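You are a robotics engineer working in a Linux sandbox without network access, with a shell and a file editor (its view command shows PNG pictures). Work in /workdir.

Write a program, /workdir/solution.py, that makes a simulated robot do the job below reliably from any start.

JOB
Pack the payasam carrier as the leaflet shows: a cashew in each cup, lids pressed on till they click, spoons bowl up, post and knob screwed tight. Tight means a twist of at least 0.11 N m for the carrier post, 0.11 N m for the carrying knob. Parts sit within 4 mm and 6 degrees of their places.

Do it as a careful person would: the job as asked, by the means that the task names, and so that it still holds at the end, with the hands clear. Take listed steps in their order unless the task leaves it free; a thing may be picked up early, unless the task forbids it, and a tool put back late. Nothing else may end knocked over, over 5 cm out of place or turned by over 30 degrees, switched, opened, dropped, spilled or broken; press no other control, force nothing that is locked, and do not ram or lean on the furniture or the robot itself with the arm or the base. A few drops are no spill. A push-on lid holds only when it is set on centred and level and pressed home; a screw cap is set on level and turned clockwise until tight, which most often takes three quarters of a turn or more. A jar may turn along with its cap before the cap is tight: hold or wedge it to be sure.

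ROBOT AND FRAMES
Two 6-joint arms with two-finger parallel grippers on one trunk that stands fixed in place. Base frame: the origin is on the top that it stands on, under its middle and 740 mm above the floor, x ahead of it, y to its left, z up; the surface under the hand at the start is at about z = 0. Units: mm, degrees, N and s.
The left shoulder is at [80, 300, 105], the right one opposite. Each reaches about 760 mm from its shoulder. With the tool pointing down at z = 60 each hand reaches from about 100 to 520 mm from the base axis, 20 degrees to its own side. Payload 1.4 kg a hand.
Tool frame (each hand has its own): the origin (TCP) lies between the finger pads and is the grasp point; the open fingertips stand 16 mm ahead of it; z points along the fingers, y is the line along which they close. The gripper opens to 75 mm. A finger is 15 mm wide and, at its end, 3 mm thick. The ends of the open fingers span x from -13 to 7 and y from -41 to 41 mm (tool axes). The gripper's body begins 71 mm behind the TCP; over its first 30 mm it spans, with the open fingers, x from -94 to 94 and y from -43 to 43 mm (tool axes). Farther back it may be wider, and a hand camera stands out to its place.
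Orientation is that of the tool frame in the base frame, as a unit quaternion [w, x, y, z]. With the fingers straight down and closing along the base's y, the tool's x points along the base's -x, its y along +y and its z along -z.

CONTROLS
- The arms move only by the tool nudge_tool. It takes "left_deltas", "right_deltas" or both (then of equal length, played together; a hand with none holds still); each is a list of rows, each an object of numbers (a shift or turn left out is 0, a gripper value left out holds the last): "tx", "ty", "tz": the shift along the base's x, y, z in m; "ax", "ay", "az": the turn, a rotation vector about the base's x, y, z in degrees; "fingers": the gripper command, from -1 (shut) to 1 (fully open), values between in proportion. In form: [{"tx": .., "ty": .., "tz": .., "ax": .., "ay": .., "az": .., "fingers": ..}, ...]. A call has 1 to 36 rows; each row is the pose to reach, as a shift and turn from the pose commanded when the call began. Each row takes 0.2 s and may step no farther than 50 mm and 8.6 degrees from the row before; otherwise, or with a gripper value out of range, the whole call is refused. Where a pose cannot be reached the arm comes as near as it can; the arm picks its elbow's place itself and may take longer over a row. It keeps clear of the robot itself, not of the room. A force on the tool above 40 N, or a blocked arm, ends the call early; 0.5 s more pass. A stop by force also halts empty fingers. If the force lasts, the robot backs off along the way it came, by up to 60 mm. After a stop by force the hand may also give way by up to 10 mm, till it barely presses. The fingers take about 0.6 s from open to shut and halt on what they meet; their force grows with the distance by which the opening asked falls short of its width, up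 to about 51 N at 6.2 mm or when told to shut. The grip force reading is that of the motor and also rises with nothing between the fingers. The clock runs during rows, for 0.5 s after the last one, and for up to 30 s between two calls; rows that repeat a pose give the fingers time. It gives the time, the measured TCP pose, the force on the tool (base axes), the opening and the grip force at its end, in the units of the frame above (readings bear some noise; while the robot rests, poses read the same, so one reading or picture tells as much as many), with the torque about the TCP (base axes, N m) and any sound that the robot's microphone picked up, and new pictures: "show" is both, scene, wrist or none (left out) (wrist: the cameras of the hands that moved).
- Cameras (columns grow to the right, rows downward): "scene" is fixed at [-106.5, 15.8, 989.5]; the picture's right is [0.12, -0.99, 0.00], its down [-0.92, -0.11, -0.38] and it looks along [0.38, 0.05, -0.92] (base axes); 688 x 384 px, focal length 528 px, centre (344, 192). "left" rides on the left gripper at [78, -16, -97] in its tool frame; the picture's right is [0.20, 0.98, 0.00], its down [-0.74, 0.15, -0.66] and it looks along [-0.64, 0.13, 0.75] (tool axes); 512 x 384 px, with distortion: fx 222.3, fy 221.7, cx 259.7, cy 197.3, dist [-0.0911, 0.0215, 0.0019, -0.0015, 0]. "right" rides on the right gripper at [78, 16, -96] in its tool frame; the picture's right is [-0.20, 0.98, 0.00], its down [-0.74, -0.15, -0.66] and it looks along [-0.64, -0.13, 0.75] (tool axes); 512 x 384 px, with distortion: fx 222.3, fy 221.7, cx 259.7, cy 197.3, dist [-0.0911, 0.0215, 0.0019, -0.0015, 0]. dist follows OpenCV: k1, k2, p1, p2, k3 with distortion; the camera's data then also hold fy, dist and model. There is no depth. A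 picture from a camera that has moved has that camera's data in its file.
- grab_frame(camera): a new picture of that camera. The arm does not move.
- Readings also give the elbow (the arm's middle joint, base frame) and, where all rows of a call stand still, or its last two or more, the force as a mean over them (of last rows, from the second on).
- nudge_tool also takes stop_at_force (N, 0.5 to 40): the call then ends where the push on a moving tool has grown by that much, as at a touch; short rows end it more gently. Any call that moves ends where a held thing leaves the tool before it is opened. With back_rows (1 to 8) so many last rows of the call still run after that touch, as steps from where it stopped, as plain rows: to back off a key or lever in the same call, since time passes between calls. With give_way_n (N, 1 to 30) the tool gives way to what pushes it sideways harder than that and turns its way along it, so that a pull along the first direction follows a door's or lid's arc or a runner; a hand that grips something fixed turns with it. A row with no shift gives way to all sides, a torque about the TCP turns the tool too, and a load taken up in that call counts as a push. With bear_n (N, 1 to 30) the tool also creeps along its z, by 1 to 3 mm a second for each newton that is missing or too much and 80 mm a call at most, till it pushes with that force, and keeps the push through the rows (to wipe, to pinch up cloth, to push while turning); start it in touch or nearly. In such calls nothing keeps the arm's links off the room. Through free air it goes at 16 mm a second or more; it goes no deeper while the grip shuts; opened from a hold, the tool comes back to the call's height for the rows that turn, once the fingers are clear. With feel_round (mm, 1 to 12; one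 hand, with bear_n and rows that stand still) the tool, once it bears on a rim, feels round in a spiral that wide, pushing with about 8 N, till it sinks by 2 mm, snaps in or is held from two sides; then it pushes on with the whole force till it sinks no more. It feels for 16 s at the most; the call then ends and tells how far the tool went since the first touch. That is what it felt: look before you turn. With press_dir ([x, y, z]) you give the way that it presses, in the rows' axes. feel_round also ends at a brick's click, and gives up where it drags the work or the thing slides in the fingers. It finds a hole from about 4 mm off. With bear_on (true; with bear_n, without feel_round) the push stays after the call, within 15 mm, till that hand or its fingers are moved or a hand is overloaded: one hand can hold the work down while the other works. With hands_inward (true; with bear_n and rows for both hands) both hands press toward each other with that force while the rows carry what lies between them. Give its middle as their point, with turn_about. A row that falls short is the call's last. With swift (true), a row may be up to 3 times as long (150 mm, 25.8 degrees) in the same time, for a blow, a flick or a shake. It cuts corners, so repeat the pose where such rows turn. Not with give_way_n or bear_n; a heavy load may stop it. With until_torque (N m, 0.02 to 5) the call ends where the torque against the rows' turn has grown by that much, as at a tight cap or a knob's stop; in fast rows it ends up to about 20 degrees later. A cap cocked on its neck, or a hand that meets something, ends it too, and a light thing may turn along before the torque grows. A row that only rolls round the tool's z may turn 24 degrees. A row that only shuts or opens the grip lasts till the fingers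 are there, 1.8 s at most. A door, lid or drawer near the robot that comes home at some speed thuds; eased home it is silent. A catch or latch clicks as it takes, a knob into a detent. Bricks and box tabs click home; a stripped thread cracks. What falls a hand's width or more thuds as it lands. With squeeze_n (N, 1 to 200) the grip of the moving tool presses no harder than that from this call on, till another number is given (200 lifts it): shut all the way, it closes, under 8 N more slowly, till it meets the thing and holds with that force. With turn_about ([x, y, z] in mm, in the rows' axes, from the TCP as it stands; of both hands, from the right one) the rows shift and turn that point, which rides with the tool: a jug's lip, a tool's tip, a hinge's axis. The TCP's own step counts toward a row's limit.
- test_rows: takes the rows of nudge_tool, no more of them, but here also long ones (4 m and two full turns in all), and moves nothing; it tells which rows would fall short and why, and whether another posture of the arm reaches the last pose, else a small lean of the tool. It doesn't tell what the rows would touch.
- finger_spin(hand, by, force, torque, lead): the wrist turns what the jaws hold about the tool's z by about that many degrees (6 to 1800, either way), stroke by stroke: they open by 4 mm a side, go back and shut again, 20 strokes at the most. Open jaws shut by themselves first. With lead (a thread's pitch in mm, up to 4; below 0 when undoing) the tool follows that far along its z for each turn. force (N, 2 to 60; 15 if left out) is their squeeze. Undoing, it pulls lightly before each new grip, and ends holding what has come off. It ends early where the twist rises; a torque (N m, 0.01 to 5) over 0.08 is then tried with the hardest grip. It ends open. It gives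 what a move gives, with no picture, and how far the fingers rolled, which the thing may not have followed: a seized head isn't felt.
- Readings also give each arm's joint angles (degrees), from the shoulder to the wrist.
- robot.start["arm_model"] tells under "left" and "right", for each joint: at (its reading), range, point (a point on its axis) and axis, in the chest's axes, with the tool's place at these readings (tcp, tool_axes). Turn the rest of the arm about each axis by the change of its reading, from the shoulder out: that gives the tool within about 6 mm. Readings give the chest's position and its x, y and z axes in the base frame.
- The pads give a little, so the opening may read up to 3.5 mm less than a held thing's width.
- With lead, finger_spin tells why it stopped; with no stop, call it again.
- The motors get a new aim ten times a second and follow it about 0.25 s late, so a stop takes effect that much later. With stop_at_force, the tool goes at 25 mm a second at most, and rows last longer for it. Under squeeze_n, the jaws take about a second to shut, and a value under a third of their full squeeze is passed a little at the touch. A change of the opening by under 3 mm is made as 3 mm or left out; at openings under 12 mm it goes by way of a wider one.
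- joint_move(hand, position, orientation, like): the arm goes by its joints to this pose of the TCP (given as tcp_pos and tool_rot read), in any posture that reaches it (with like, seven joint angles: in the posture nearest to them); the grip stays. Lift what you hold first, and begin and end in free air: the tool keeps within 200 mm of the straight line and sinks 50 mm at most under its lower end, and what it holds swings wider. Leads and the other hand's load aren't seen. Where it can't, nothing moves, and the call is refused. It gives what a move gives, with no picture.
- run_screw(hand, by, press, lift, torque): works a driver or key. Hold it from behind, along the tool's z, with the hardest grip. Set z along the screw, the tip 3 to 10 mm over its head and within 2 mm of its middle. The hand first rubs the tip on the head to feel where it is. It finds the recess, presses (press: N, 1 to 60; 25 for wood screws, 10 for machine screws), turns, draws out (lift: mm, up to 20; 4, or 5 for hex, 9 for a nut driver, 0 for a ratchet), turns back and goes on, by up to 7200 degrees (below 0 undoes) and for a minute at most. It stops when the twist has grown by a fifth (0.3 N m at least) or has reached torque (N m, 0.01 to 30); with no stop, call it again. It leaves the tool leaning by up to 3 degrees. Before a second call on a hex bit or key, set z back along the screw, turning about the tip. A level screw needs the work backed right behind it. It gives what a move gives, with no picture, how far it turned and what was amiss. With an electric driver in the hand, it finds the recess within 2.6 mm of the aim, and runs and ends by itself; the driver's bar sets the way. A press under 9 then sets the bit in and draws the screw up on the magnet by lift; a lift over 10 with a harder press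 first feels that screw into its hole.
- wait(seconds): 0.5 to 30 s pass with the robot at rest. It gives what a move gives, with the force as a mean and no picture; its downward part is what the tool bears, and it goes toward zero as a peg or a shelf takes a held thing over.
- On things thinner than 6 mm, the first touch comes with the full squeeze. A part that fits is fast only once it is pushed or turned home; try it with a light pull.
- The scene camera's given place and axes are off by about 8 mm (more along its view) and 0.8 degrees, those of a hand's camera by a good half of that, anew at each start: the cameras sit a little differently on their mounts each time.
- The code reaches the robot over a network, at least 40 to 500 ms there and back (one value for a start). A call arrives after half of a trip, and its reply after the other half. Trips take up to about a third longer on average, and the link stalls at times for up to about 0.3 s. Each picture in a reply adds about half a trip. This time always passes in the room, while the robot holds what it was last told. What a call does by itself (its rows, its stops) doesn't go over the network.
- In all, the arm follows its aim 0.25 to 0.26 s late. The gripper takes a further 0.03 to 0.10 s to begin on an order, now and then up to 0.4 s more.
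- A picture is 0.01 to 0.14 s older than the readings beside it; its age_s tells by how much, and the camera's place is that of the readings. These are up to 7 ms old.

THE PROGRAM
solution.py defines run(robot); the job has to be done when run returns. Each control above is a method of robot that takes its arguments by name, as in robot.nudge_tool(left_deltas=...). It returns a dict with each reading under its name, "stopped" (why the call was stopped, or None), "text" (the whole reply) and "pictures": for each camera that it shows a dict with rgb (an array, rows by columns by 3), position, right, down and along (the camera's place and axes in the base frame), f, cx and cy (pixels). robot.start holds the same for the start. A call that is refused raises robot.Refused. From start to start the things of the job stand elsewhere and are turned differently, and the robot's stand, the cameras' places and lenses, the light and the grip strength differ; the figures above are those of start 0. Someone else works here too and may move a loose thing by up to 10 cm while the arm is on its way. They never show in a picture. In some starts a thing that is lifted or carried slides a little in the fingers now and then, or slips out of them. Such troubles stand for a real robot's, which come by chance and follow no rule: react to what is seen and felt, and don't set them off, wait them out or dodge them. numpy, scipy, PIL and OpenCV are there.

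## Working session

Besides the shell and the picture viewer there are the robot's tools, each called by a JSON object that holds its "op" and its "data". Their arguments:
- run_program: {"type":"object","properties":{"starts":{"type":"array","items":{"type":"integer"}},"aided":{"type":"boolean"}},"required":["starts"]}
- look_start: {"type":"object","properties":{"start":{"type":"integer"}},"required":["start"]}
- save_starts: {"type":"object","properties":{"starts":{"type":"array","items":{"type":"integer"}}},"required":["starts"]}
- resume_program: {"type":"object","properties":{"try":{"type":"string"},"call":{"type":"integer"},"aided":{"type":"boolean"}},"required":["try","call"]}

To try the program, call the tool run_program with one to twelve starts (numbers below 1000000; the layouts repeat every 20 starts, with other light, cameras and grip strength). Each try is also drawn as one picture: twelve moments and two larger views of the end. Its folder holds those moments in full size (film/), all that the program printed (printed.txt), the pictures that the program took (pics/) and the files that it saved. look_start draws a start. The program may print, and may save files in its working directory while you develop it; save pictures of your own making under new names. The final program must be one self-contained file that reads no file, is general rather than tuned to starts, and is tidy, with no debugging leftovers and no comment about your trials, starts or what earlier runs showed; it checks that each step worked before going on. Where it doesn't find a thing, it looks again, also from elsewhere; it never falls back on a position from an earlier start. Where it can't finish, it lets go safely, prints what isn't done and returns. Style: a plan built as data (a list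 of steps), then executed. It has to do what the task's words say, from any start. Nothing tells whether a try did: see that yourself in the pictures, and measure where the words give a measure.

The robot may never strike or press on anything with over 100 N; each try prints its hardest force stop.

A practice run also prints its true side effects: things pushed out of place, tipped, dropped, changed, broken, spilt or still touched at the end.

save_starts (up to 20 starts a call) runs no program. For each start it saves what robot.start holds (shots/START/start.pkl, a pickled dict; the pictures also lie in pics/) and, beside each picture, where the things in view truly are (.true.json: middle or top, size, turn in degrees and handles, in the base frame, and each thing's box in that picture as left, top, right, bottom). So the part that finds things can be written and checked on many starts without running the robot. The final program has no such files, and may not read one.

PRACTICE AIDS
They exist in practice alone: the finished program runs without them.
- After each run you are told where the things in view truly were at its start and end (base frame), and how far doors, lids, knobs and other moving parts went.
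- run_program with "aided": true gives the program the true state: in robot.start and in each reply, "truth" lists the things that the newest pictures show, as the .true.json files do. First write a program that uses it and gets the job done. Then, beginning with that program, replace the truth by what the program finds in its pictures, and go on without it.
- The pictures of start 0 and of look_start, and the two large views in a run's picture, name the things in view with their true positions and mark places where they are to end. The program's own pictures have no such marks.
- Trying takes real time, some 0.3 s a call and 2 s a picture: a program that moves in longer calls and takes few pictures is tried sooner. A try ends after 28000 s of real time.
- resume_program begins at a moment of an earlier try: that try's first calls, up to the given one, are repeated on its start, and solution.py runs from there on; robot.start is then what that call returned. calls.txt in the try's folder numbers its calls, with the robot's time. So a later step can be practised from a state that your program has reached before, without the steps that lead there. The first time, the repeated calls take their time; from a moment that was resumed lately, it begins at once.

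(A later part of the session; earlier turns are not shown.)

```bash
cd /workdir; cat src/d_room.py
```

```text
# -------------------------------------------------------------------- room

WORK_AREA = ((90, 530), (-640, 640))
LEAFLET_WIDTH = 480


def resting(aside, height=0.1, yaw=0.0):
    """The doubt about a thing that stands level."""
    return spread(aside, aside, height, 0.1, 0.1, yaw)


def columns(shape):
    """Upright cylinders (x, y, top, radius) that together hold a shape."""
    found = []
    for piece in shape.pieces:
        if isinstance(piece, Lathe):
            found += [(*piece.at[:2], z, r) for r, z in piece.profile
                      if r > 0 and ((piece.profile >= (r, z)).all(1)).sum() == 1]
        else:
            found += [(x, y, z + r, max(r, 2.5)) for x, y, z, r in piece.knots[::3]]
    return np.array(found)


def hand_cloud(arm, opening):
    """Points on the fingers, the gripper's body and the camera, in the tool frame."""
    points = [(x, y, -68) for x in np.linspace(-94, 25, 10) for y in np.linspace(-opening / 2 - 25, opening / 2 + 25, 9)]
    points += [(x, y, -82) for x in (60, 78, 95) for y in (-6, 9, 23, 38)]
    for z in (14, 8, 2, -5, -14, -24, -35, -45, -55):
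        back, thick = -6 - 0.88 * (14 - z), np.interp(z, (-55, -14, 14), (25, 7.5, 3))
        points += [(x, s * (opening / 2 + y), z) for x in np.linspace(back, 6.5, int(2.6 - back / 9))
                   for y in (0, thick) for s in (-1, 1)]
    return np.array(points) * [1, -arm.side, 1]


WRIST = np.array([(45 * c - 45, 45 * s, z) for c, s in zip(*arc(0, 315, 8)) for z in range(-100, -280, -25)])


class Room:
    """What is known of the table: the things on it, and how to see them and keep clear of them."""

    def __init__(self, robot):
        self.robot, self.belief, self.bodies = robot, Belief(), []
        self.arms = [Arm(robot, name, self.belief) for name in ('left', 'right')]
        self.carrier, self.trays, self.leaflet = None, [], None

    def add(self, kind, local, cov, parent=None):
        self.bodies.append(Body(self.belief, kind, local, cov, parent))
        return self.bodies[-1]

    def all(self, kind):
        return [body for body in self.bodies if body.kind is kind]

    def aboard(self, body):
        """Whether this is the carrier or something that rides on it."""
        return isinstance(body, Body) and (body is self.carrier or self.aboard(body.parent))

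    def sees_carrier(self, shot):
        """Whether a shot shows the carrier, with all that rides on it, where it is thought to be."""
        fits = [fit for body, fit in shot.fits.items() if fit and self.aboard(body)]
        return sum(fit.support * fit.length for fit in fits) > 0.27 * max(sum(fit.length for fit in fits), 150)

    def other(self, arm):
        return self.arms[arm is self.arms[0]]

    def snap(self, arm):
        return Shot(self.robot.grab_frame(camera=arm.name)['pictures'][arm.name], arm.camera.pose())

    def see_fingers(self, arm):
        """Learns from the fingers' outline how the camera sits on the hand."""
        shot = self.snap(arm)
        shape = Shape(*(Wire(np.c_[edge, np.zeros(len(edge))], inner=(0, 0, 0)) for edge in arm.finger_edges()))
        about = apply(arm.pose(), shape.middle)
        rows = arm.motion(about) - arm.camera.motion(about)
        fit = match(shot, shape, arm.pose(), rows @ self.belief.cov @ rows.T)
        if fit.support > 0.4:
            self.belief.update(rows, fit.weight, fit.pull)
        return fit.support > 0.4

    def look(self, arm, doubts=None):
        """Takes a picture and follows every known thing in it, the most telling one first.

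        doubts gives, for things that may have shifted, how far to look round them.
        """
        shot, doubts = self.snap(arm), doubts or {}
        shot.arm, shot.fits = arm, {}
        shot.free[278:] = 0
        for edge in arm.finger_edges():
            shot.blot(shot.free, apply(arm.pose(), edge), 3)
        eye, other = shot.camera[:3, 3], self.other(arm)
        cloud, beside = hand_cloud(other, other.width), apply(inv(other.pose()), eye)[1]
        for part in (cloud[:, 2] < -60, (cloud[:, 2] > -60) & (cloud[:, 1] * beside > 0)):
            points = apply(other.pose(), cloud[part])
            if apply(inv(shot.camera), points)[:, 2].min() > 40:
                shot.blot(shot.free, points, 1)
        for body in sorted(self.bodies, key=lambda b: norm(b.middle() - eye) / b.kind.shape.size):
            if norm(body.middle() - eye) < 290 + 2 * body.kind.shape.size:
                self.follow(shot, body, doubts.get(body))
        shot.camera = arm.camera.pose()
        return shot

    def screens(self, shot, body):
        """The shapes and poses of the other things that may hide this one."""
        eye, middle, found = shot.camera[:3, 3], body.middle(), []
        for other in self.bodies:
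            if other is not body and len(other.kind.shape.bands):
                offset, ray = other.middle() - eye, middle - eye
                nearest = ray * np.clip(offset @ ray / (ray @ ray), 0, 1)
                if norm(offset - nearest) < other.kind.shape.size + body.kind.shape.size:
                    found.append((other.kind.shape, other.pose()))
        return found

    def sight(self, shot, body):
        """How the state moves a thing, about its middle, relative to the shot's camera."""
        shot.camera = shot.arm.camera.pose()
        return body.motion(body.middle()) - shot.arm.camera.motion(body.middle())

    def follow(self, shot, body, doubt=None):
        """Fits a thing's outline in the newest shot and takes the result in if it is clear."""
        rows, sway, kind = self.sight(shot, body), body.sway(body.middle()), body.kind
        cov, screens = rows @ self.belief.cov @ rows.T, self.screens(shot, body)
        fit = match(shot, kind.shape, body.pose(), cov, screens)
        if doubt is not None:
            cov = cov + sway @ doubt @ sway.T
            wide = match(shot, kind.shape, body.pose(), cov, screens)
            if (wide and wide.share > 0.3 - 0.1 * (kind is CARRIER) and wide.twist @ solve(cov, wide.twist) < 14
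                    and wide.support > max(kind.clear, fit.support + 0.08 if fit else 0)):
                self.belief.loosen(body, doubt)
                fit = wide
        shot.fits[body] = fit
        if fit and fit.support > kind.clear:
            self.belief.update(rows, fit.weight, fit.pull)
            body.misses = 0
        elif fit and fit.share > 0.5 and fit.support < 0.6 * kind.clear:
            body.misses += 1

    def catch_carrier(self, shot):
        """Finds the carrier anew, in a shot whose camera may still stand far from where it is thought."""
        aboard = [body for body in self.bodies if self.aboard(body)]
        score, pose = self.search(CARRIER, [shot], 1, aboard)[0]
        if score < 0.08:
            return False
        about = apply(pose, CARRIER.shape.middle)
        rows, flow = shot.arm.camera.motion(about), shot.flow(about[None], about)[0] / 5
        cov = rows @ self.belief.cov @ rows.T + resting(60, yaw=7)
        cov = cov - cov @ flow.T @ solve(flow @ cov @ flow.T + np.eye(2), flow @ cov)
        before = bearing(self.carrier.pose()[:3, 0]) if self.carrier else 0
        poses = frame(pose[:3, 3], spin(before + np.arange(-45, 45, 15.)))
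        fits = [match(shot, CARRIER.shape, pose, cov, seed=k) for k, pose in enumerate(poses)]
        pose, fit = max(zip(poses, fits), key=lambda pair: pair[1].support if pair[1] else 0)
        if not fit or fit.support < CARRIER.clear * (0.7 if len(aboard) > 2 else 1):
            return False
        self.carrier = self.carrier or self.add(CARRIER, pose, resting(60))
        self.carrier.attach(None, pose, resting(60, yaw=7))
        self.belief.update(self.sight(shot, self.carrier), fit.weight / 4, fit.pull / 4)
        self.belief.loosen(self.carrier, resting(4, yaw=1))
        self.belief.loosen(shot.arm, spread(*[0.1] * 3, *[0.4] * 3, *[0] * 21))
        self.follow(shot, self.carrier)
        return shot.shows(self.carrier)

    def evidence(self, shot, kind, places, blur):
        """How much a shot speaks for a thing at each of these nearby places and each of its turns."""
        eye, centre = shot.camera[:3, 3], places.mean(0)
        distance, shape = norm(centre - eye), kind.shape
        scores, weights = np.zeros((2, len(kind.yaws), len(places)))
        if distance > 400 + shape.size or not shot.free[shot.index(shot.project(places + shape.middle))].any():
            return scores, weights
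        for k, axes in enumerate(spin(np.array(kind.yaws, float))):
            spots = shot.index(shot.project(places[:, None] + kind.patch @ axes.T))
            shown, (mean, scale) = shot.unexplained[spots], kind.tint
            alike = np.exp(-0.5 * np.square((shot.tint[spots] - mean) / scale).sum(2))
            alike = (alike * shown).sum(1) / np.maximum(shown.sum(1), 1)
            weights[k] = shown.mean(1) ** 2 * (250 / distance) ** 2
            likely = alike > 0.1
            if likely.any():
                near = (eye - centre) @ axes
                points, tangents, normals = shape.outline(near, max(3, shape.size / 10))
                keep = np.flatnonzero(~shape.hides(points + 0.3 * normals, near))
                points, tangents = (v[keep[::len(keep) // 90 + 1]] @ axes.T for v in (points, tangents))
                spots = shot.index(shot.project(places[likely, None] + points))
                shown, bins = shot.unexplained[spots], shot.across(centre + points, tangents)[2]
                edge = (shot.ridge(blur)[(bins, *spots)] * shown).sum(1) / (shown.sum(1) + 3)
                scores[k, likely] = (edge + 0.03) * np.sqrt(alike[likely]) * blur
        return scores, weights

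    def search(self, kind, shots, count, ignore=()):
        """The likeliest free places for things of a kind, as (score, pose), best first."""
        step = float(np.clip(round(kind.shape.radius / 10), 2, 6))
        xs, ys = (np.arange(*ends, step) for ends in WORK_AREA)
        grid = np.stack(np.broadcast_arrays(xs[:, None], ys, 0.), -1)
        grid[..., 2] = self.floor(grid)
        total, weight = np.zeros((2, len(kind.yaws), len(xs), len(ys)), np.float32)
        tile, known = int(90 / step), [b for b in self.bodies if b.kind is not STAND and b not in ignore]
        for shot in shots:
            shot.unexplained = shot.free.copy()
            for body in known:
                shot.blot(shot.unexplained, apply(body.pose(), body.kind.shape.cloud), 1)
            scores, weights = np.zeros((2, *total.shape), np.float32)
            for i in range(0, len(xs), tile):
                for j in range(0, len(ys), tile):
                    part = grid[i:i + tile, j:j + tile]
                    found = self.evidence(shot, kind, part.reshape(-1, 3), 3 if kind is CARRIER else 1)
                    cell = np.s_[:, i:i + tile, j:j + tile]
                    scores[cell], weights[cell] = (f.reshape(-1, *part.shape[:2]) for f in found)
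            total += weights * np.array([cv2.dilate(s, np.ones((3, 3))) + s for s in scores]) / 2
            weight += weights
        score, best = total / (weight + 0.4), []
        taken = [(body.place(), body.kind.shape.radius) for body in known]
        for _ in range(count):
            for place, radius in taken:
                score[:, norm((grid - place)[..., :2], axis=2) < radius + 0.7 * kind.shape.radius] = -1
            k, i, j = np.unravel_index(score.argmax(), score.shape)
            best.append((score[k, i, j], frame(grid[i, j], spin(float(kind.yaws[k])))))
            taken = [(grid[i, j], kind.shape.radius)]
        return best

    def backing(self, kind, pose, cov, shots):
        """How well a thing's outline fits, over all the shots that would show it at this pose."""
        screens = [(body.kind.shape, body.pose()) for body in self.bodies
                   if len(body.kind.shape.bands) and norm(body.place() - pose[:3, 3]) < 150]
        fits = [match(shot, kind.shape, pose, cov, screens) for shot in shots
                if norm(shot.camera[:3, 3] - pose[:3, 3]) < 420]
        fits = [fit for fit in fits if fit and fit.share > 0.5]
        return sum(fit.support * fit.length ** 2 for fit in fits) / (sum(fit.length ** 2 for fit in fits) + 1)

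    def find_trays(self, shots):
        """The trays, as the rectangles round what looks teal from above."""
        xs, ys = (np.arange(low - 40, high + 40, 2.) for low, high in WORK_AREA)
        grid = np.stack(np.broadcast_arrays(xs[:, None], ys, TRAY_RIM - 2), -1)
        teal = weight = 1e-3
        for shot in shots:
            spots = shot.index(shot.project(grid))
            near = shot.free[spots] * (250 / norm(grid - shot.camera[:3, 3], axis=2)) ** 4
            teal, weight = teal + near * (shot.tint[spots][..., 0] < -0.2), weight + near
        mask = cv2.morphologyEx(np.uint8((teal / weight > 0.5) & (weight > 0.05)), cv2.MORPH_OPEN, np.ones((4, 4)))
        self.trays = []
        for contour in cv2.findContours(mask, cv2.RETR_EXTERNAL, cv2.CHAIN_APPROX_SIMPLE)[0]:
            if cv2.contourArea(contour) > 2500:
                (x, y), size, yaw = cv2.minAreaRect(np.float32(grid[contour[:, 0, 1], contour[:, 0, 0], :2]))
                self.trays.append((frame((x, y, 0), spin(yaw)), np.divide(size, 2)))

    def floor(self, points):
        """The height of what things stand on: a tray or the table."""
        inside = np.zeros(points.shape[:-1], bool)
        for pose, half in self.trays:
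            inside |= (abs(apply(inv(pose), points)[..., :2]) < half).all(-1)
        return inside * TRAY_FLOOR

    def obstacles(self, ignore=()):
        """Upright cylinders (x, y, top, radius) round the trays' rims and all that is not in a hand."""
        found = [np.zeros((0, 4))]
        for pose, half in self.trays:
            corners = (half - 3.5) * [(1, 1), (-1, 1), (-1, -1), (1, -1), (1, 1)]
            rim = np.vstack([np.linspace(a, b, 45) for a, b in zip(corners, corners[1:])])
            found.append(np.c_[apply(pose, np.c_[rim, [TRAY_RIM] * len(rim)]), [4] * len(rim)])
        for body in self.bodies:
            if body not in ignore and not isinstance(body.parent, Arm):
                own = columns(body.kind.shape)
                found.append(np.c_[apply(body.pose(), own[:, :3]), own[:, 3]])
        return np.vstack(found)

    def clearance(self, poses, cloud, ignore=(), wall=True):
        """For each tool pose, how far these points of the hand stay from the things on the table."""
        points = apply(poses.reshape(-1, 4, 4), cloud).astype(np.float32)
        clear = np.minimum(np.where(cloud[:, 2] < -20, points[..., 2] - TRAY_FLOOR, 20), 20)
        if wall and self.leaflet is not None:
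            x, y, z = np.moveaxis(points - self.leaflet, -1, 0)
            clear = np.minimum(clear, np.maximum(0.25 * z - x, abs(y) - LEAFLET_WIDTH / 2))
        order = np.argsort(points[..., 2], axis=None)
        flat, clear = points.reshape(-1, 3)[order], clear.ravel()
        for x, y, top, radius in self.obstacles(ignore):
            count = np.searchsorted(flat[:, 2], top + 20)
            low = flat[:count]
            gaps = np.maximum(np.hypot(low[:, 0] - x, low[:, 1] - y) - radius, low[:, 2] - top)
            clear[order[:count]] = np.minimum(clear[order[:count]], gaps)
        return clear.reshape(len(points), -1).min(1)

    def travel(self, arm, goal, opening=None, pace=30):
        """Lifts the hand as far as needed, swings it over and lowers it to a pose."""
        cloud = hand_cloud(arm, max(arm.width, opening or 0))
        if arm.held:
            cloud = np.vstack([cloud, apply(arm.held.local, arm.held.kind.shape.cloud)])
        ends = arm.pose(), goal
        for lift in range(0, 200, 15):
            level = max(end[2, 3] for end in ends) + lift
            rise, fall = (arm.reaching(frame(np.linspace(end[:3, 3], [*end[:2, 3], level],
                                                         int((level - end[2, 3]) / 25 + 1.95)), end[:3, :3]))
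                          for end in ends)
            swing = np.linspace(rise[-1], fall[-1], int(abs(rise[-1] - fall[-1]).max() / 1.5) + 2)
            if self.clearance(arm.truly(swing)[0], cloud, wall=False).min() > 14:
                break
        corner = [rise[-1]] if len(rise) > 1 else []
        arm.drive([*rise[1:], *corner, *fall[::-1]], pace, opening)

    def view(self, arm, place, yaw, tilt, doubts=None):
        self.travel(arm, frame(place, pointing(yaw, tilt)), None if arm.held else FULL_OPENING, pace=40)
        return self.look(arm, doubts)
```

```bash
cd /workdir; cat src/c_arm.py; cat src/z_dev.py; cat dev/x7.py; cat dev/tr.sh
```

```text
# -------------------------------------------------------------------- arms

JOINTS = [0, 1, 3, 4, 5, 6]
FRICTION_LAG = np.array([0.22, 0.5, 0.45, 0.28, 0.35, 0.35])
STICKING_LAG = np.array([0.5, 1.0, 0.9, 0.7, 0.8, 0.8])
WOBBLE = np.array([0.07, 0.08, 0.08, 0.15, 0.15, 0.15])


class Chain:
    """An arm's nominal kinematics, for many postures at once."""

    def __init__(self, model, chest):
        self.zero = np.array(model['at'])[JOINTS]
        self.low, self.high = np.array(model['range'])[JOINTS].T + [[0, 0, 20, 0, 0, 0], [0] * 6]
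        self.axes = unit(np.array(model['axis'])[JOINTS])
        self.points = np.array(model['point'])[JOINTS] + chest
        self.tool = frame(np.array(model['tcp']) + chest,
                          Rotation.from_matrix(np.transpose(model['tool_axes'])).as_matrix())

    def forward(self, joints):
        """The tool's pose, and its twist for one degree of each joint."""
        pose, axes, points = frame(np.zeros(joints.shape[:-1] + (3,))), [], []
        for j, (axis, point) in enumerate(zip(self.axes, self.points)):
            axes.append(pose[..., :3, :3] @ axis)
            points.append(pose[..., :3, :3] @ point + pose[..., :3, 3])
            a, skew = (joints[..., j, None, None] - self.zero[j]) * RAD, np.cross(np.eye(3), axis)
            rotation = np.eye(3) + np.sin(a) * skew + (1 - np.cos(a)) * (skew @ skew)
            pose = pose @ frame(point - rotation @ point, rotation)
        pose, axes, points = pose @ self.tool, np.stack(axes, -2), np.stack(points, -2)
        moves = np.concatenate([np.cross(axes, pose[..., None, :3, 3] - points) * RAD, axes], -1)
        return pose, moves.swapaxes(-1, -2)

    def inverse(self, goals):
        """Elbow-up postures for these tool poses, and whether each one gets there."""
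        heading = bearing(goals[:, :3, 3] - self.points[0])
        joints = np.tile([0, 15, 90, 65, 90, 0.], (len(goals), 1))
        joints[:, 0] = heading * self.axes[0, 2]
        joints[:, 5] = wrapped(bearing(goals[:, :3, 1]) - 90 - heading) * np.sign(self.axes[5, 2])
        scale = np.array([1, 1, 1, 3.5, 3.5, 3.5])
        for _ in range(20):
            pose, moves = self.forward(joints)
            error, moves = between(pose, goals) * scale, moves * scale[:, None]
            if abs(error).max() < 0.02:
                break
            back = moves.transpose(0, 2, 1)
            joints = joints + np.clip(solve(back @ moves + 0.01 * np.eye(6), back @ error[..., None])[..., 0], -15, 15)
        return joints, norm(error, axis=1) < 1


class Arm:
    """One arm: its readings, an estimate of how they err, and moves that allow for friction.

    A joint truly stands off its reading by a fixed offset, a sag under gravity,
    the play in its gears and a wobble that changes as it moves.
    """

    def __init__(self, robot, name, belief):
        self.robot, self.name, self.belief = robot, name, belief
        self.side = 1 if name == 'left' else -1
        self.chain = Chain(robot.start['arm_model'][name], np.array(robot.start['chest position']))
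        self.errors = np.array([[0] * 6, [0, 1, 0.3, 1, 0, 0], [0.14, 0.04, 0.04, 0.04, 0.06, 0.08], [0] * 6])
        self.shift, self.slack, self.lag = np.zeros(3), np.zeros(6), np.zeros(6)
        self.joints, self.held = np.array(robot.start[name + '_joint angles'])[JOINTS], None
        self.clicked = False
        belief.enrol(self, spread(0.8, 0.8, 0.8, 3.5, 3.5, 4, 0, 0.5, 0.4, 0.6, 0.6, 0, *[0.07] * 6, *WOBBLE, 12, 12, 12))
        self.read(robot.start)
        belief.update(self.motion(self.place())[:3], np.eye(3) / 25, (self.reading[:3, 3] - self.place()) / 25)
        mirror = np.diag([1., -self.side, 1, 1])
        self.camera = Body(belief, None, mirror @ CAMERA_MOUNT @ np.diag([-self.side, 1, 1, 1]),
                           spread(3.5, 2.5, 4.5, 0.3, 0.3, 0.3), self)

    def read(self, reply):
        w, x, y, z = reply[self.name + '_tool_rot']
        self.reading = frame(reply[self.name + '_tcp_pos'], Rotation.from_quat([x, y, z, w]).as_matrix())
        joints = np.array(reply[self.name + '_joint angles'])[JOINTS]
        pose, moves = self.chain.forward(joints)
        joints = joints + solve(moves.T @ moves + spread(*[2] * 6), moves.T @ between(pose, self.reading))
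        moved, self.joints = joints - self.joints, joints
        self.width, self.force = reply[self.name + '_grip_width'], np.array(reply[self.name + '_ft_force'])
        self.torque = np.array(reply[self.name + '_ft_torque'])
        self.clicked = self.clicked or any(sound in str(reply.get('heard')) for sound in ('snap', 'click'))
        self.slack = np.clip(self.slack + moved / 0.15, -1, 1)
        self.lag = self.lag - moved
        kept = np.exp(-abs(moved) / 6 - norm(moved) / 30)
        wobble = np.arange(18, 24) + self.slot.start
        self.errors[3] *= kept
        self.belief.cov[wobble] *= kept[:, None]
        self.belief.cov[:, wobble] *= kept
        self.belief.cov[wobble, wobble] += (1 - kept ** 2) * WOBBLE ** 2
        self.known = None

    def correct(self, change):
        self.errors, self.shift = self.errors + change[:24].reshape(4, 6), self.shift + change[24:]
        self.known = None

    def factors(self, joints):
        """What the offset, sag, play and wobble of each joint are multiplied by."""
        pose, moves = self.chain.forward(joints)
        sink = 120 * np.cross(moves[..., 3:, :], pose[..., :3, 2:3], axis=-2)[..., 2, :] - moves[..., 2, :] / RAD
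        return np.stack(np.broadcast_arrays(1, sink / 300, -self.slack, 1), -2)

    def truly(self, joints):
        pose, moves = self.chain.forward(joints + (self.factors(joints) * self.errors).sum(-2))
        return frame(self.shift) @ pose, moves

    def pose(self):
        self.known = self.known or self.truly(self.joints)
        return self.known[0]

    def place(self):
        return self.pose()[:3, 3]

    def motion(self, point):
        moves = lever(point - self.place()) @ self.known[1]
        rows = np.zeros((6, len(self.belief.cov)))
        rows[:, self.slot] = np.hstack([moves * f for f in self.factors(self.joints)] + [np.eye(6, 3)])
        return rows

    def heading(self, point):
        return bearing(point - self.chain.points[0])

    def postures(self, goals):
        """Joint readings at which the tool truly has these poses, and their distance from the limits."""
        joints, solved = self.chain.inverse(frame(-self.shift) @ goals.reshape(-1, 4, 4))
        joints = joints - (self.factors(joints) * self.errors).sum(-2)
        margin = np.minimum(joints - self.chain.low, self.chain.high - joints).min(1)
        return joints, np.where(solved, margin, -99)

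    def reaching(self, goals):
        """Postures for these poses, the tool leant outward as far as it takes to get there."""
        goals = goals.reshape(-1, 4, 4)
        axes = spin(self.heading(goals[:, :3, 3])) @ [0, -1, 0]
        tilts = np.arange(0, 50, 2.5)
        leant = np.array([frame(goals[:, :3, 3], turn(axes * t) @ goals[:, :3, :3]) for t in tilts])
        joints, margin = self.postures(leant)
        fits = margin.reshape(len(tilts), -1) > 1.5
        if not fits.any(0).all():
            raise Trouble(f'a place is out of the {self.name} arm\'s reach')
        return joints.reshape(len(tilts), -1, 6)[fits.argmax(0), np.arange(len(goals))]

    def finger_edges(self):
        return [(np.array(edge) + [0, s * self.width / 2, 0]) * [1, -self.side, 1]
                for s, edge in zip((1, -1), FINGER_EDGES)]

    def drive(self, path, pace=30, opening=None, pressing=False, **options):
        """Runs through postures, this many mm a row, and returns the last reply."""
        postures, lag, commands = [self.joints], self.lag, []
        for goal in np.reshape(path, (-1, 6)):
            gap = between(*self.chain.forward(np.array([postures[-1], goal]))[0])
            count = int(max(norm(gap[:3]) / pace, norm(gap[3:]) / 5.5)) + 1
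            way = np.sign(goal - postures[-1]) * (abs(goal - postures[-1]) > 0.06)
            ahead = np.clip(way * lag, FRICTION_LAG, STICKING_LAG if count == 1 else FRICTION_LAG)
            lag = np.where(way, way * ahead, np.clip(lag, -STICKING_LAG, STICKING_LAG))
            postures += list(np.linspace(postures[-1], goal, count + 1)[1:])
            commands += [posture + lag for posture in postures[-count:]]
        reply = self.command(commands, opening, **options)
        if reply['stopped'] and not options:
            raise Trouble(f'the {self.name} arm was stopped: {reply["stopped"]}')
        if not pressing:
            self.lag = np.clip(self.lag, -STICKING_LAG, STICKING_LAG)
        return reply

    def command(self, commands, opening=None, **options):
        """Sends joint aims as rows, counted from the aim that stands."""
        fingers = {} if opening is None else {'fingers': float(np.clip(2 * opening / FULL_OPENING - 1, -1, 1))}
        aims = [self.joints + self.lag]
        for aim in commands:
            gap = between(*self.chain.forward(np.array([aims[-1], aim]))[0])
            aims += list(np.linspace(aims[-1], aim, int(max(norm(gap[:3]) / 45, norm(gap[3:]) / 8)) + 2)[1:])
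        for first in range(0, len(aims) - 1, 36):
            batch = np.array(aims[first:first + 37])
            poses = self.chain.forward(batch)[0]
            twists = between(poses[0], poses[1:]) * [0.001, 0.001, 0.001, 1, 1, 1]
            rows = [dict(zip(('tx', 'ty', 'tz', 'ax', 'ay', 'az'), map(float, t)), **fingers) for t in twists]
            reply = self.robot.nudge_tool(**{self.name + '_deltas': rows}, **options)
            self.lag = batch[-1] - self.joints
            self.read(reply)
            if reply['stopped'] or 'bear_n' in options:
                self.lag = np.zeros(6)
            if reply['stopped']:
                break
        return reply

    def grip(self, opening, **options):
        return self.command([self.joints + self.lag], opening, **options)

    def rise(self, height):
        """Goes straight up, however far below the tool its aim has been pressing."""
        start = self.pose()
        for _ in range(6):
            left = start[2, 3] + height - self.place()[2]
            if left < 4:
                break
            self.drive(self.reaching(raised(start, height - np.linspace(left, 0, int(left / 12) + 2)[1:])), 10)

    def settle(self, goal, tolerance, point=(0, 0, 0), pace=12):
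        """Homes in on a nearby pose until a point of the tool is this close to its place."""
        for attempt in range(8):
            error = between(self.pose(), goal)
            error[:3] = apply(goal, point) - apply(self.pose(), point)
            aside = norm(error[:2])
            level = abs(error[2]) < max(1.2, tolerance) and norm(error[3:]) < max(1.1, tolerance)
            if level and aside < tolerance + 0.08 * attempt:
                break
            if level and aside < 3:
                moves = lever(apply(self.pose(), point) - self.place()) @ self.known[1]
                joints = self.joints.copy()
                joints[[0, 3]] += solve(moves[:2, [0, 3]], error[:2])
                joints = joints if joints[3] < self.chain.high[3] - 1 else self.reaching(goal)
            else:
                joints = self.reaching(goal)
            self.drive(joints, pace)


import pickle as _pk, time as _tm, traceback as _tb, io as _io
class _Rec:
    def __init__(s, robot):
        s._r, s.log, s.start, s.Refused, s.base = robot, [], robot.start, robot.Refused, 0
    def __getattr__(s, name):
        if name.startswith('_'): raise AttributeError(name)
        f = getattr(s._r, name)
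        def call(**kw):
            rep = f(**kw); keep = dict(rep)
            if rep.get('pictures'):
                keep['pictures'] = {c: {**p, 'rgb': None} for c, p in rep['pictures'].items()}
            s.log.append((name, kw, keep))
            odd = [l for l in rep['text'].split('\n') if l and not l.startswith(('left_', 'right_', 'left joints', 'right joints', 'time', 'chest', 'pic', 'truth'))]
            key = ' '.join(odd)[:60]; same = key == getattr(s, '_key', None) and 'reach' in key; s._key = key
            if name != 'grab_frame' and (rep['stopped'] or odd) and not same: say('  !', ' | '.join(odd)[:300], [k for k in rep if 'sound' in k or 'heard' in k])
            return rep
        return call
_KINDS = {k.name: k for k in list(globals().values()) if isinstance(k, Kind)}
_CLS = {k: v for k, v in globals().items() if isinstance(v, type) and v.__module__ == __name__}
def say(*a):
    with open('trace.txt', 'a') as f: print(REC.base + len(REC.log), *a, file=f)
def _dump(obj, name):
    class P(_pk.Pickler):
        def persistent_id(s, o):
            if isinstance(o, Kind): return 'K' + o.name
            if isinstance(o, _Rec): return 'R'
            if isinstance(o, Step): return 'S%d' % PLAN.index(o)
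            if isinstance(o, type) and _CLS.get(o.__name__) is o: return 'C' + o.__name__
    with open(name, 'wb') as f: P(f).dump(obj)
def _load(name):
    class U(_pk.Unpickler):
        def persistent_load(s, p): return REC if p == 'R' else PLAN[int(p[1:])] if p[0] == 'S' else (_KINDS if p[0] == 'K' else _CLS)[p[1:]]
    return U(open(name, 'rb')).load()
def ckpt(job, name=''):
    n = REC.base + len(REC.log); _dump(job, f'ck_{n}.pkl'); say('CKPT', name)
def resume(run, n):
    REC.base = n; job = _load(f'/workdir/runs/{run}/ck_{n}.pkl')
    for k, v in dict(done=list(job.packed), mishaps=0, random=np.random.default_rng(0), undo=None).items(): job.__dict__.setdefault(k, v)
    return job
def truth(name, near):
    for n, kw, r in REC.log[::-1]:
        if n == 'grab_frame' and r.get('truth'):
            c = [t for t in r['truth'] if name in t['name']]
            if c:
                t = min(c, key=lambda t: norm(np.array(t['centre']) - near)); return t['centre'], t['tilt'], t['yaw']
            return
def finish(job):
    for step in PLAN:
        if step not in job.done and not job.attempt(step): break
    job.leave(); print('done', len(job.done))
_attempt = Job.attempt
def _attempt2(self, step):
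    if not self.done and not self.packed: ckpt(self, 'survey')
    say('STEP', PLAN.index(step), step.text); r = _attempt(self, step); ckpt(self, f'after {PLAN.index(step)} {r}'); return r
Job.attempt = _attempt2
def _draw(room, shot, s=1.5):
    im = cv2.resize(np.clip((shot.image / 20) ** 2 - 8, 0, 255).astype(np.uint8)[:, :, ::-1], None, fx=s, fy=s, interpolation=cv2.INTER_CUBIC); tx = []
    for b, f in shot.fits.items():
        P = outline(shot, b.kind.shape, b.pose(), room.screens(shot, b), 4)[0]
        if not len(P) or not f: continue
        U = shot.project(P)
        for u, v in U: cv2.circle(im, (int((u + .5) * s * 16 - 8), int((v + .5) * s * 16 - 8)), 7, (0, 255, 0) if f.support > b.kind.clear else (0, 0, 255), -1, cv2.LINE_AA, 4)
    im = im[::-1, ::-1].copy(); n = REC.base + len(REC.log)
    cv2.putText(im, str(n), (5, 20), 0, .7, (0, 0, 255), 2); cv2.imwrite(f'o_{n:04d}.jpg', im, [1, 88])
_look = Room.look
def _look2(self, arm, doubts=None):
    before = {b: b.local.copy() for b in self.bodies}; p0 = arm.place()
    shot = _look(self, arm, doubts); _draw(self, shot)
    say('  look', arm.name[0], (arm.place() - p0).round(1), *[f'{b.kind.name}:{f.support:.2f}/{f.share:.1f}' + (f'>{between(before[b], b.local).round(1)}' if norm(between(before[b], b.local)) > 1 else '') for b, f in shot.fits.items() if f and (b in (doubts or {}) or b is arm.held or b is self.carrier or f.support < b.kind.clear and f.share > .5 or norm(between(before[b], b.local)) > 3)])
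    return shot
Room.look = _look2
_settle = Arm.settle
def _settle2(self, goal, tolerance, point=(0, 0, 0), *a, **k):
    n = len(REC.log); e0 = apply(self.pose(), point) - apply(goal, point); r = _settle(self, goal, tolerance, point, *a, **k)
    say('  settle', len(REC.log) - n, e0.round(1), '->', (apply(self.pose(), point) - apply(goal, point)).round(1), between(goal, self.pose())[3:].round(1)); return r
Arm.settle = _settle2
_run = run
def run(robot):
    np.set_printoptions(suppress=True, linewidth=200)
    rec, t0, c0 = _Rec(robot), _tm.time(), _tm.process_time()
    globals()['REC'] = rec
    try: globals().get('experiment', _run)(rec)
    except Exception: say(_tb.format_exc()); print(_tb.format_exc()[-600:])
    _pk.dump((dict(robot.start), rec.log), open('log.pkl', 'wb'))
    print('real', round(_tm.time() - t0), 'cpu', round(_tm.process_time() - c0))
def _confirm(self, arm, shot, body, seat, sunk=0.):
    car = [t for t in REC.start['truth'] if 'carrier base' in t['name']]
    for k in range(2):
        t = truth('spoon', body.middle()); c = truth('carrier base', 0)
        d = t and c and np.array(t[0]) - apply(frame(c[0], spin(wrapped(c[2], 90))), seat.local[:3, 3] + (0, 0, 30))
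        say('RESULT true', d if d is None else d.round(1), t and t[1:], 'est', (apply(inv(seat.pose()), body.middle()) - (0, 0, 52)).round(1), angles((inv(seat.pose()) @ body.pose())[:3, :3]).round(1), shot.fits.get(body) and round(shot.fits[body].support, 2))
        if k == 0:
            self.call(arm); shot = self.room.view(arm, body.place() * [1, 1, 0] + spin(-35. * arm.side) @ (-25, 0, 150), -35 * arm.side, 15, {body: settling(body)})
Job.confirm = _confirm
def experiment(robot):
    job = Job(robot); job.survey()
    for step in PLAN[16:]: job.attempt(step)
    job.leave()
#!/bin/bash
# tr.sh run from to [pattern to drop]
awk -v a=$2 -v b=$3 '$1+0>=a && $1+0<=b' /workdir/runs/$1/trace.txt | sed 's/  */ /g; s/\[ /[/g; s/ \]/]/g; s/np.float64//g' | grep -v -E "${4:-XXXX}" | cut -c1-${W:-170}
```

```bash
cd /workdir; for s in 3 4; do echo == $s; grep -E 'RESULT|canted|TROUBLE|NOTICED|LOST|ROUTE' runs/022_start$s/trace.txt | cut -c1-150 | grep -v 'NOTICED \(cup\|lid\|cashew\|plate\|knob\|washer\|post\)' | head -60; done
```

```text
== 3
69 NOTICED spoon [114. 628.   0.] 0.22 0.62
69 NOTICED spoon [ 362. -288.    4.] 0.21 0.43
69 NOTICED spoon [ 362. -238.    4.] 0.2 0.42
69 NOTICED spoon [ 364. -140.    4.] 0.21 0.4
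69 ROUTE spoon [ 362. -288.    4.] [342.  20.   6.] 1.0 right 20.0 0.0 0.0 direct
97   canted [ 3.1 -0.4  7.6] 4.5 [5.1 6.2 5.8]
98   canted [ 2.4 -1.   4.8] 4.4 [2.8 4.3 6.4]
98 TROUBLE the spoon sticks in its tube
115   canted [12.6 -7.8  5.6] 6.8 [1.8 0.2 7.6]
116   canted [12.3 -7.7 -0.2] 6.6 [2.6 0.  7.4]
120 ROUTE spoon [ 358. -289.    4.] [343.  20.   6.] 1.7 right 20.0 0.0 0.0 direct
153   canted [ 1.8 -1.   4.6] 4.3 [-1.3 -2.1  1.2]
154   canted [ 0.6 -2.   0.7] 4.2 [5.9 7.6 7.2]
158 RESULT true [1.  2.  0.3] (3, -84.0) est [ 0.2  2.  -0.4] [-2.4  0.1  1. ] 0.4
161 RESULT true [1.  2.  0.3] (3, -84.0) est [ 0.1  2.2 -0.4] [-2.5 -0.1  1.2] 0.52
161 ROUTE spoon [114. 628.   0.] [266.  99.   7.] 2.5 left 15.0 0.0 0.0 direct
164 TROUBLE the spoon is not where it was
167 LOST spoon [114. 628.   0.]
173 ROUTE spoon [ 369. -236.    5.] [266.  99.   7.] 3.3 right 30.0 0.0 0.0 direct
206   canted [ 4.6 -2.2  6.6] 4.7 [0.7 7.  6.3]
207   canted [ 3.8 -2.7  2.7] 4.6 [0.5 3.5 6.9]
207 TROUBLE the spoon sticks in its tube
224   canted [10.3 -6.   6.3] 6.0 [0.1 1.4 5.6]
225   canted [13.9 -6.2  4.4] 6.5 [ 0.9 -1.   6.9]
225 TROUBLE the spoon sticks in its tube
247   canted [ 9.2 -5.   6.5] 5.8 [-2.9 -1.   5.6]
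248   canted [12.4 -5.1  4.8] 6.2 [-2.1 -1.6  8.4]
248 TROUBLE the spoon sticks in its tube
266   canted [ 7.9 -5.2  5.2] 5.6 [-2.8  0.   6.6]
267   canted [10.1 -4.9  3.2] 5.8 [-2.2 -0.1  6.2]
267 TROUBLE the spoon sticks in its tube
285   canted [ 9.3 -4.1  6.5] 5.1 [-2.4 -0.9  5.5]
286   canted [11.1 -2.5  5.2] 5.4 [-2.4 -1.5  6.9]
286 TROUBLE the spoon sticks in its tube
304   canted [ 9.7 -2.4  7.9] 5.0 [-2.5 -1.   4.9]
305   canted [12.4 -2.4  6.7] 5.1 [-2.9  0.6  5.5]
305 TROUBLE the spoon sticks in its tube
305 ROUTE spoon [ 371. -241.   11.] [188.  22.   7.] 1.5 right 15.0 0.0 0.0 direct
308 TROUBLE the spoon is not where it was
311 LOST spoon [ 311. -211.    0.]
317 NOTICED spoon [ 364. -240.    4.] 0.19 0.44
317 NOTICED spoon [ 362. -190.    4.] 0.19 0.37
317 ROUTE spoon [ 364. -240.    4.] [187.  21.   7.] 1.6 right 15.0 0.0 0.0 direct
344   canted [ 1.8 -1.1  6.7] 4.3 [-0.4  1.1  2.4]
345   canted [ 0.7 -2.1  6.6] 5.1 [-1.3 -4.3 -3.5]
345 TROUBLE the spoon sticks in its tube
558 TROUBLE the spoon does not go in
761 TROUBLE the spoon does not go in
961 TROUBLE the spoon does not go in
1161 TROUBLE the spoon does not go in
1187 ROUTE spoon [ 359. -139.    4.] [187.  21.   7.] 4.6 right 15.0 0.0 0.0 direct
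1214   canted [-1.7 -0.6  8.4] 4.4 [-0.5  3.9  4.9]
1215   canted [-1.3 -1.5  8.8] 5.0 [-2.1 -3.  -1.6]
1215 TROUBLE the spoon sticks in its tube
1215 LOST lid [ 286. -229.    4.]
1222 LOST spoon [ 359. -239.    4.]
1229 NOTICED spoon [ 344. -246.    4.] 0.16 0.35
1229 ROUTE spoon [ 344. -246.    4.] [264. -57.   7.] 0.8 right 10.0 0.0 0.0 direct
1231 TROUBLE the spoon is not where it was
1234 LOST spoon [ 333. -247.    0.]
== 4
69 NOTICED spoon [ 408. -290.    4.] 0.23 0.41
69 NOTICED spoon [122. 638.   0.] 0.16 0.58
69 NOTICED spoon [ 410. -190.    4.] 0.21 0.44
69 NOTICED spoon [ 410. -240.    4.] 0.21 0.37
69 ROUTE spoon [ 408. -290.    4.] [390.  20.   6.] 0.9 right 20.0 0.0 0.0 direct
101   canted [ 2.5 -2.6 -0.2] 4.6 [4.  5.4 4.6]
105 RESULT true [1.  2.  0.3] (3, -90.0) est [ 0.7  1.9 -0.4] [-2.4  0.7 -1.9] 0.5
108 RESULT true [1.  2.  0.3] (3, -90.0) est [ 0.5  2.  -0.4] [-2.5  0.5 -1.2] 0.48
108 ROUTE spoon [122. 638.   0.] [314.  97.   7.] 2.2 left 10.0 0.0 0.0 direct
111 TROUBLE the spoon is not where it was
114 LOST spoon [122. 638.   0.]
120 ROUTE spoon [ 408. -239.    5.] [314.  97.   7.] 3.4 right 30.0 0.0 0.0 direct
155   canted [ 2.3 -1.1  6.1] 4.3 [2.3 6.6 4.5]
156   canted [ 1.2 -2.1  0.9] 4.5 [3.  6.5 6.3]
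160 RESULT true [1.  2.  0.3] (3, -91.0) est [-0.7  1.9 -0.4] [-3.8 -0.7 -1.7] 0.49
163 RESULT true [1.  2.  0.3] (3, -91.0) est [-0.2  1.8 -0.5] [-3.6 -0.1 -4.1] 0.44
163 ROUTE spoon [ 406. -190.    4.] [236.  19.   7.] 1.2 right 15.0 0.0 0.0 direct
191   canted [ 1.6 -0.5  4. ] 4.2 [1.1 4.8 6.1]
192   canted [ 0.7 -1.6 -0.5] 4.3 [1.6 3.7 8.1]
196 RESULT true [0.  2.  0.3] (4, -91.0) est [-1.2  2.7 -0.4] [-3.3 -1.4 -4.7] 0.45
199 RESULT true [0.  2.  0.3] (4, -91.0) est [-1.   2.5 -0.5] [-3.2 -1.5 -4.1] 0.34
215 NOTICED spoon [ 410. -142.    4.] 0.19 0.46
215 ROUTE spoon [ 410. -142.    4.] [313. -58.   7.] 0.7 right 10.0 0.0 0.0 direct
253   canted [ 1.7 -0.9 12.3] 4.7 [2.5 3.  2.6]
254   canted [-1.1 -1.6 16.6] 5.0 [-3.1 -5.1 -2.9]
254 TROUBLE the spoon sticks in its tube
271   canted [ 1.5 -3.2 -1.6] 5.3 [2.2 1.1 5.5]
275 ROUTE spoon [ 407. -141.    4.] [313. -58.   7.] 1.0 right 10.0 0.0 0.0 direct
303   canted [ 1.3 -1.7  2.7] 4.7 [4.9 3.4 5.9]
304   canted [ 1.3 -2.5 -1.6] 5.0 [3.6 4.  9.4]
308 RESULT true [0.  2.  0.3] (4, -87.0) est [-0.5  2.2 -0.4] [-2.7 -0.6 -0.5] 0.53
311 RESULT true [0.  2.  0.3] (4, -87.0) est [-0.4  2.2 -0.4] [-2.9 -0.7  0.2] 0.45
```

```bash
cd /workdir; for s in 5 9; do echo == $s; grep -E 'RESULT|canted|TROUBLE|NOTICED|LOST|ROUTE' runs/022_start$s/trace.txt | cut -c1-150 | grep -v 'NOTICED \(cup\|lid\|cashew\|plate\|knob\|washer\|post\)' | uniq -f1 | head -44; done
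```

```text
== 5
69 NOTICED spoon [ 406. -188.    4.] 0.25 0.42
69 NOTICED spoon [ 416. -140.    4.] 0.18 0.43
69 NOTICED spoon [412. -88.   4.] 0.18 0.38
69 NOTICED spoon [ 424. -190.    4.] 0.15 0.38
69 ROUTE spoon [412. -88.   4.] [391. 121.   6.] 5.1 left 35.0 0.0 0.0 direct
104   canted [3.  1.7 2.9] 4.4 [-0.3 -0.1  4.7]
105   canted [6.4 2.6 2.3] 5.0 [-1.4  1.3  6.4]
105 TROUBLE the spoon sticks in its tube
142   canted [1.8 0.9 5.9] 4.5 [ 3.6 -5.1  3.8]
143   canted [2.1 0.5 3.8] 4.4 [ 2.8 -4.8  4.6]
143 TROUBLE the spoon sticks in its tube
166   canted [2.1 1.8 3.4] 4.5 [ 4.4 -4.1  3.6]
167   canted [2.8 1.3 0.9] 4.3 [ 4.4 -5.2  4.7]
173 ROUTE spoon [410. -89.   4.] [392. 121.   6.] 6.2 left 35.0 0.0 0.0 direct
199   canted [4.9 3.6 2.5] 4.8 [ 0.2 -0.9  6.1]
200   canted [5.4 3.1 1.7] 5.2 [ 1.5 -0.5  6.5]
200 TROUBLE the spoon sticks in its tube
220   canted [ 3.2  3.5 -0.9] 4.7 [-0.2  1.2  1.4]
226 ROUTE spoon [410. -89.   4.] [314.  42.   6.] 1.9 right 20.0 0.0 0.0 relay
252   canted [1.7 0.8 3.8] 3.9 [2.5 6.8 6.3]
253   canted [2.1 0.6 1.7] 3.9 [1.8 4.4 6.2]
253 TROUBLE the spoon sticks in its tube
272   canted [ 4.9 -2.   3.4] 4.8 [2.3 1.5 4.9]
273   canted [ 5.2 -1.6  1.3] 4.9 [1.6 2.4 9.9]
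277 ROUTE spoon [410. -89.   4.] [392. 121.   6.] 3.3 left 30.0 0.0 0.0 direct
315   canted [7.9 1.9 9.5] 5.2 [ 0.3 -1.   8.3]
316   canted [11.3  3.   7.7] 5.7 [ 1.4 -3.3 10.2]
316 TROUBLE the spoon sticks in its tube
341   canted [5.9 1.2 3.3] 3.2 [-0.7  2.6  1.4]
342   canted [ 4.   0.3 -2.3] 3.7 [ 3.4 -6.4  5.2]
349 ROUTE spoon [410. -89.   4.] [392. 121.   6.] 9.5 right 45.0 0.0 0.0 direct
386   canted [ 2.1 -0.7  6.7] 4.4 [1.4 7.8 4.9]
387   canted [ 0.3 -1.7 -0.5] 4.1 [2.1 8.2 4.9]
391 RESULT true [0.  2.  0.3] (4, -95.0) est [ 0.   2.5 -0.4] [-2.9 -0.  -1.5] 0.43
394 RESULT true [0.  2.  0.3] (4, -95.0) est [-0.9  2.2 -0.5] [-3.  -2.3 -5.4] 0.46
394 ROUTE spoon [ 414. -141.    4.] [315.  42.   6.] 1.3 right 20.0 0.0 0.0 relay
426   canted [ 1.6 -0.9  2.4] 4.1 [0.8 2.2 1.9]
427   canted [ 1.6 -0.8  2.1] 4.2 [3.5 7.1 7.3]
427 TROUBLE the spoon sticks in its tube
449   canted [ 2.6 -2.4  2.8] 5.0 [2.8 1.1 4.5]
450   canted [ 2.  -2.8 -1.1] 5.2 [3.  2.  7.2]
454 LOST post [ 412. -250.    4.]
461 ROUTE spoon [ 410. -140.    4.] [314. 198.   7.] 6.2 left 40.0 0.0 0.0 direct
492   canted [7.3 4.7 6. ] 5.5 [-0.8 -1.   6.8]
== 9
69 NOTICED spoon [ 404. -490.    4.] 0.22 0.45
69 NOTICED spoon [ 420. -496.    4.] 0.17 0.47
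69 NOTICED spoon [ 406. -440.    4.] 0.19 0.39
69 NOTICED spoon [ 204. -384.    0.] 0.21 0.33
69 ROUTE spoon [ 406. -440.    4.] [ 391. -181.    6.] 0.3 right 10.0 0.0 0.0 direct
95   canted [ 5.1 -3.5  2.8] 5.3 [3.4 2.4 7.3]
96   canted [ 9.5 -0.4  1.8] 5.3 [ 2.2  1.7 11.5]
96 TROUBLE the spoon sticks in its tube
114   canted [ 1.4 -5.4  1.6] 5.8 [ 2.5 -0.6  6.4]
115   canted [10.2 -6.   0.8] 6.2 [ 1.1 -1.1  6.8]
119 ROUTE spoon [ 406. -491.    5.] [ 391. -181.    6.] 2.4 right 15.0 0.0 0.0 direct
147   canted [ 1.6 -5.1 -1.1] 5.1 [-2.2 -0.3  2.6]
151 RESULT true [0.  2.  0.3] (4, -91.0) est [-0.2  2.2 -0.4] [-2.4 -0.3 -2.6] 0.45
154 RESULT true [0.  2.  0.3] (4, -91.0) est [-0.3  2.3 -0.4] [-2.5 -0.5 -1.8] 0.5
154 LOST spoon [ 407. -441.    4.]
160 NOTICED spoon [ 496. -376.    0.] 0.19 0.36
160 ROUTE spoon [ 411. -494.    4.] [ 313. -102.    7.] 0.7 right 10.0 0.0 0.0 direct
162 TROUBLE the spoon is not where it was
164 LOST spoon [ 411. -494.    4.]
170 NOTICED spoon [ 402. -392.    4.] 0.13 0.33
170 ROUTE spoon [ 402. -392.    4.] [ 313. -102.    7.] 0.8 right 10.0 0.0 0.0 direct
196   canted [ 0.8 -2.7  0.2] 5.1 [1.9 2.4 6.3]
200 RESULT true [1.  3.  0.3] (5, -68.0) est [ 0.5  2.1 -0.4] [-2.6  0.9  5.5] 0.46
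203 RESULT true [1.  3.  0.3] (5, -68.0) est [ 0.5  2.9 -0.4] [-4.2  0.3  9.7] 0.5
203 ROUTE spoon [ 204. -384.    0.] [ 234. -180.    7.] 6.7 right -5.0 0.0 0.0 direct
205 TROUBLE the spoon is not where it was
208 LOST spoon [ 204. -384.    0.]
214 NOTICED spoon [ 200. -464.    0.] 0.13 0.76
214 ROUTE spoon [ 200. -464.    0.] [ 234. -180.    7.] 1.7 right 10.0 0.0 0.0 direct
216 TROUBLE the spoon is not where it was
219 LOST spoon [ 200. -464.    0.]
225 NOTICED spoon [ 200. -506.    0.] 0.18 0.7
225 ROUTE spoon [ 200. -506.    0.] [ 234. -179.    7.] 3.1 right 10.0 0.0 0.0 direct
227 TROUBLE the spoon is not where it was
230 LOST spoon [ 200. -506.    0.]
236 TROUBLE no arm can bring a spoon there
```

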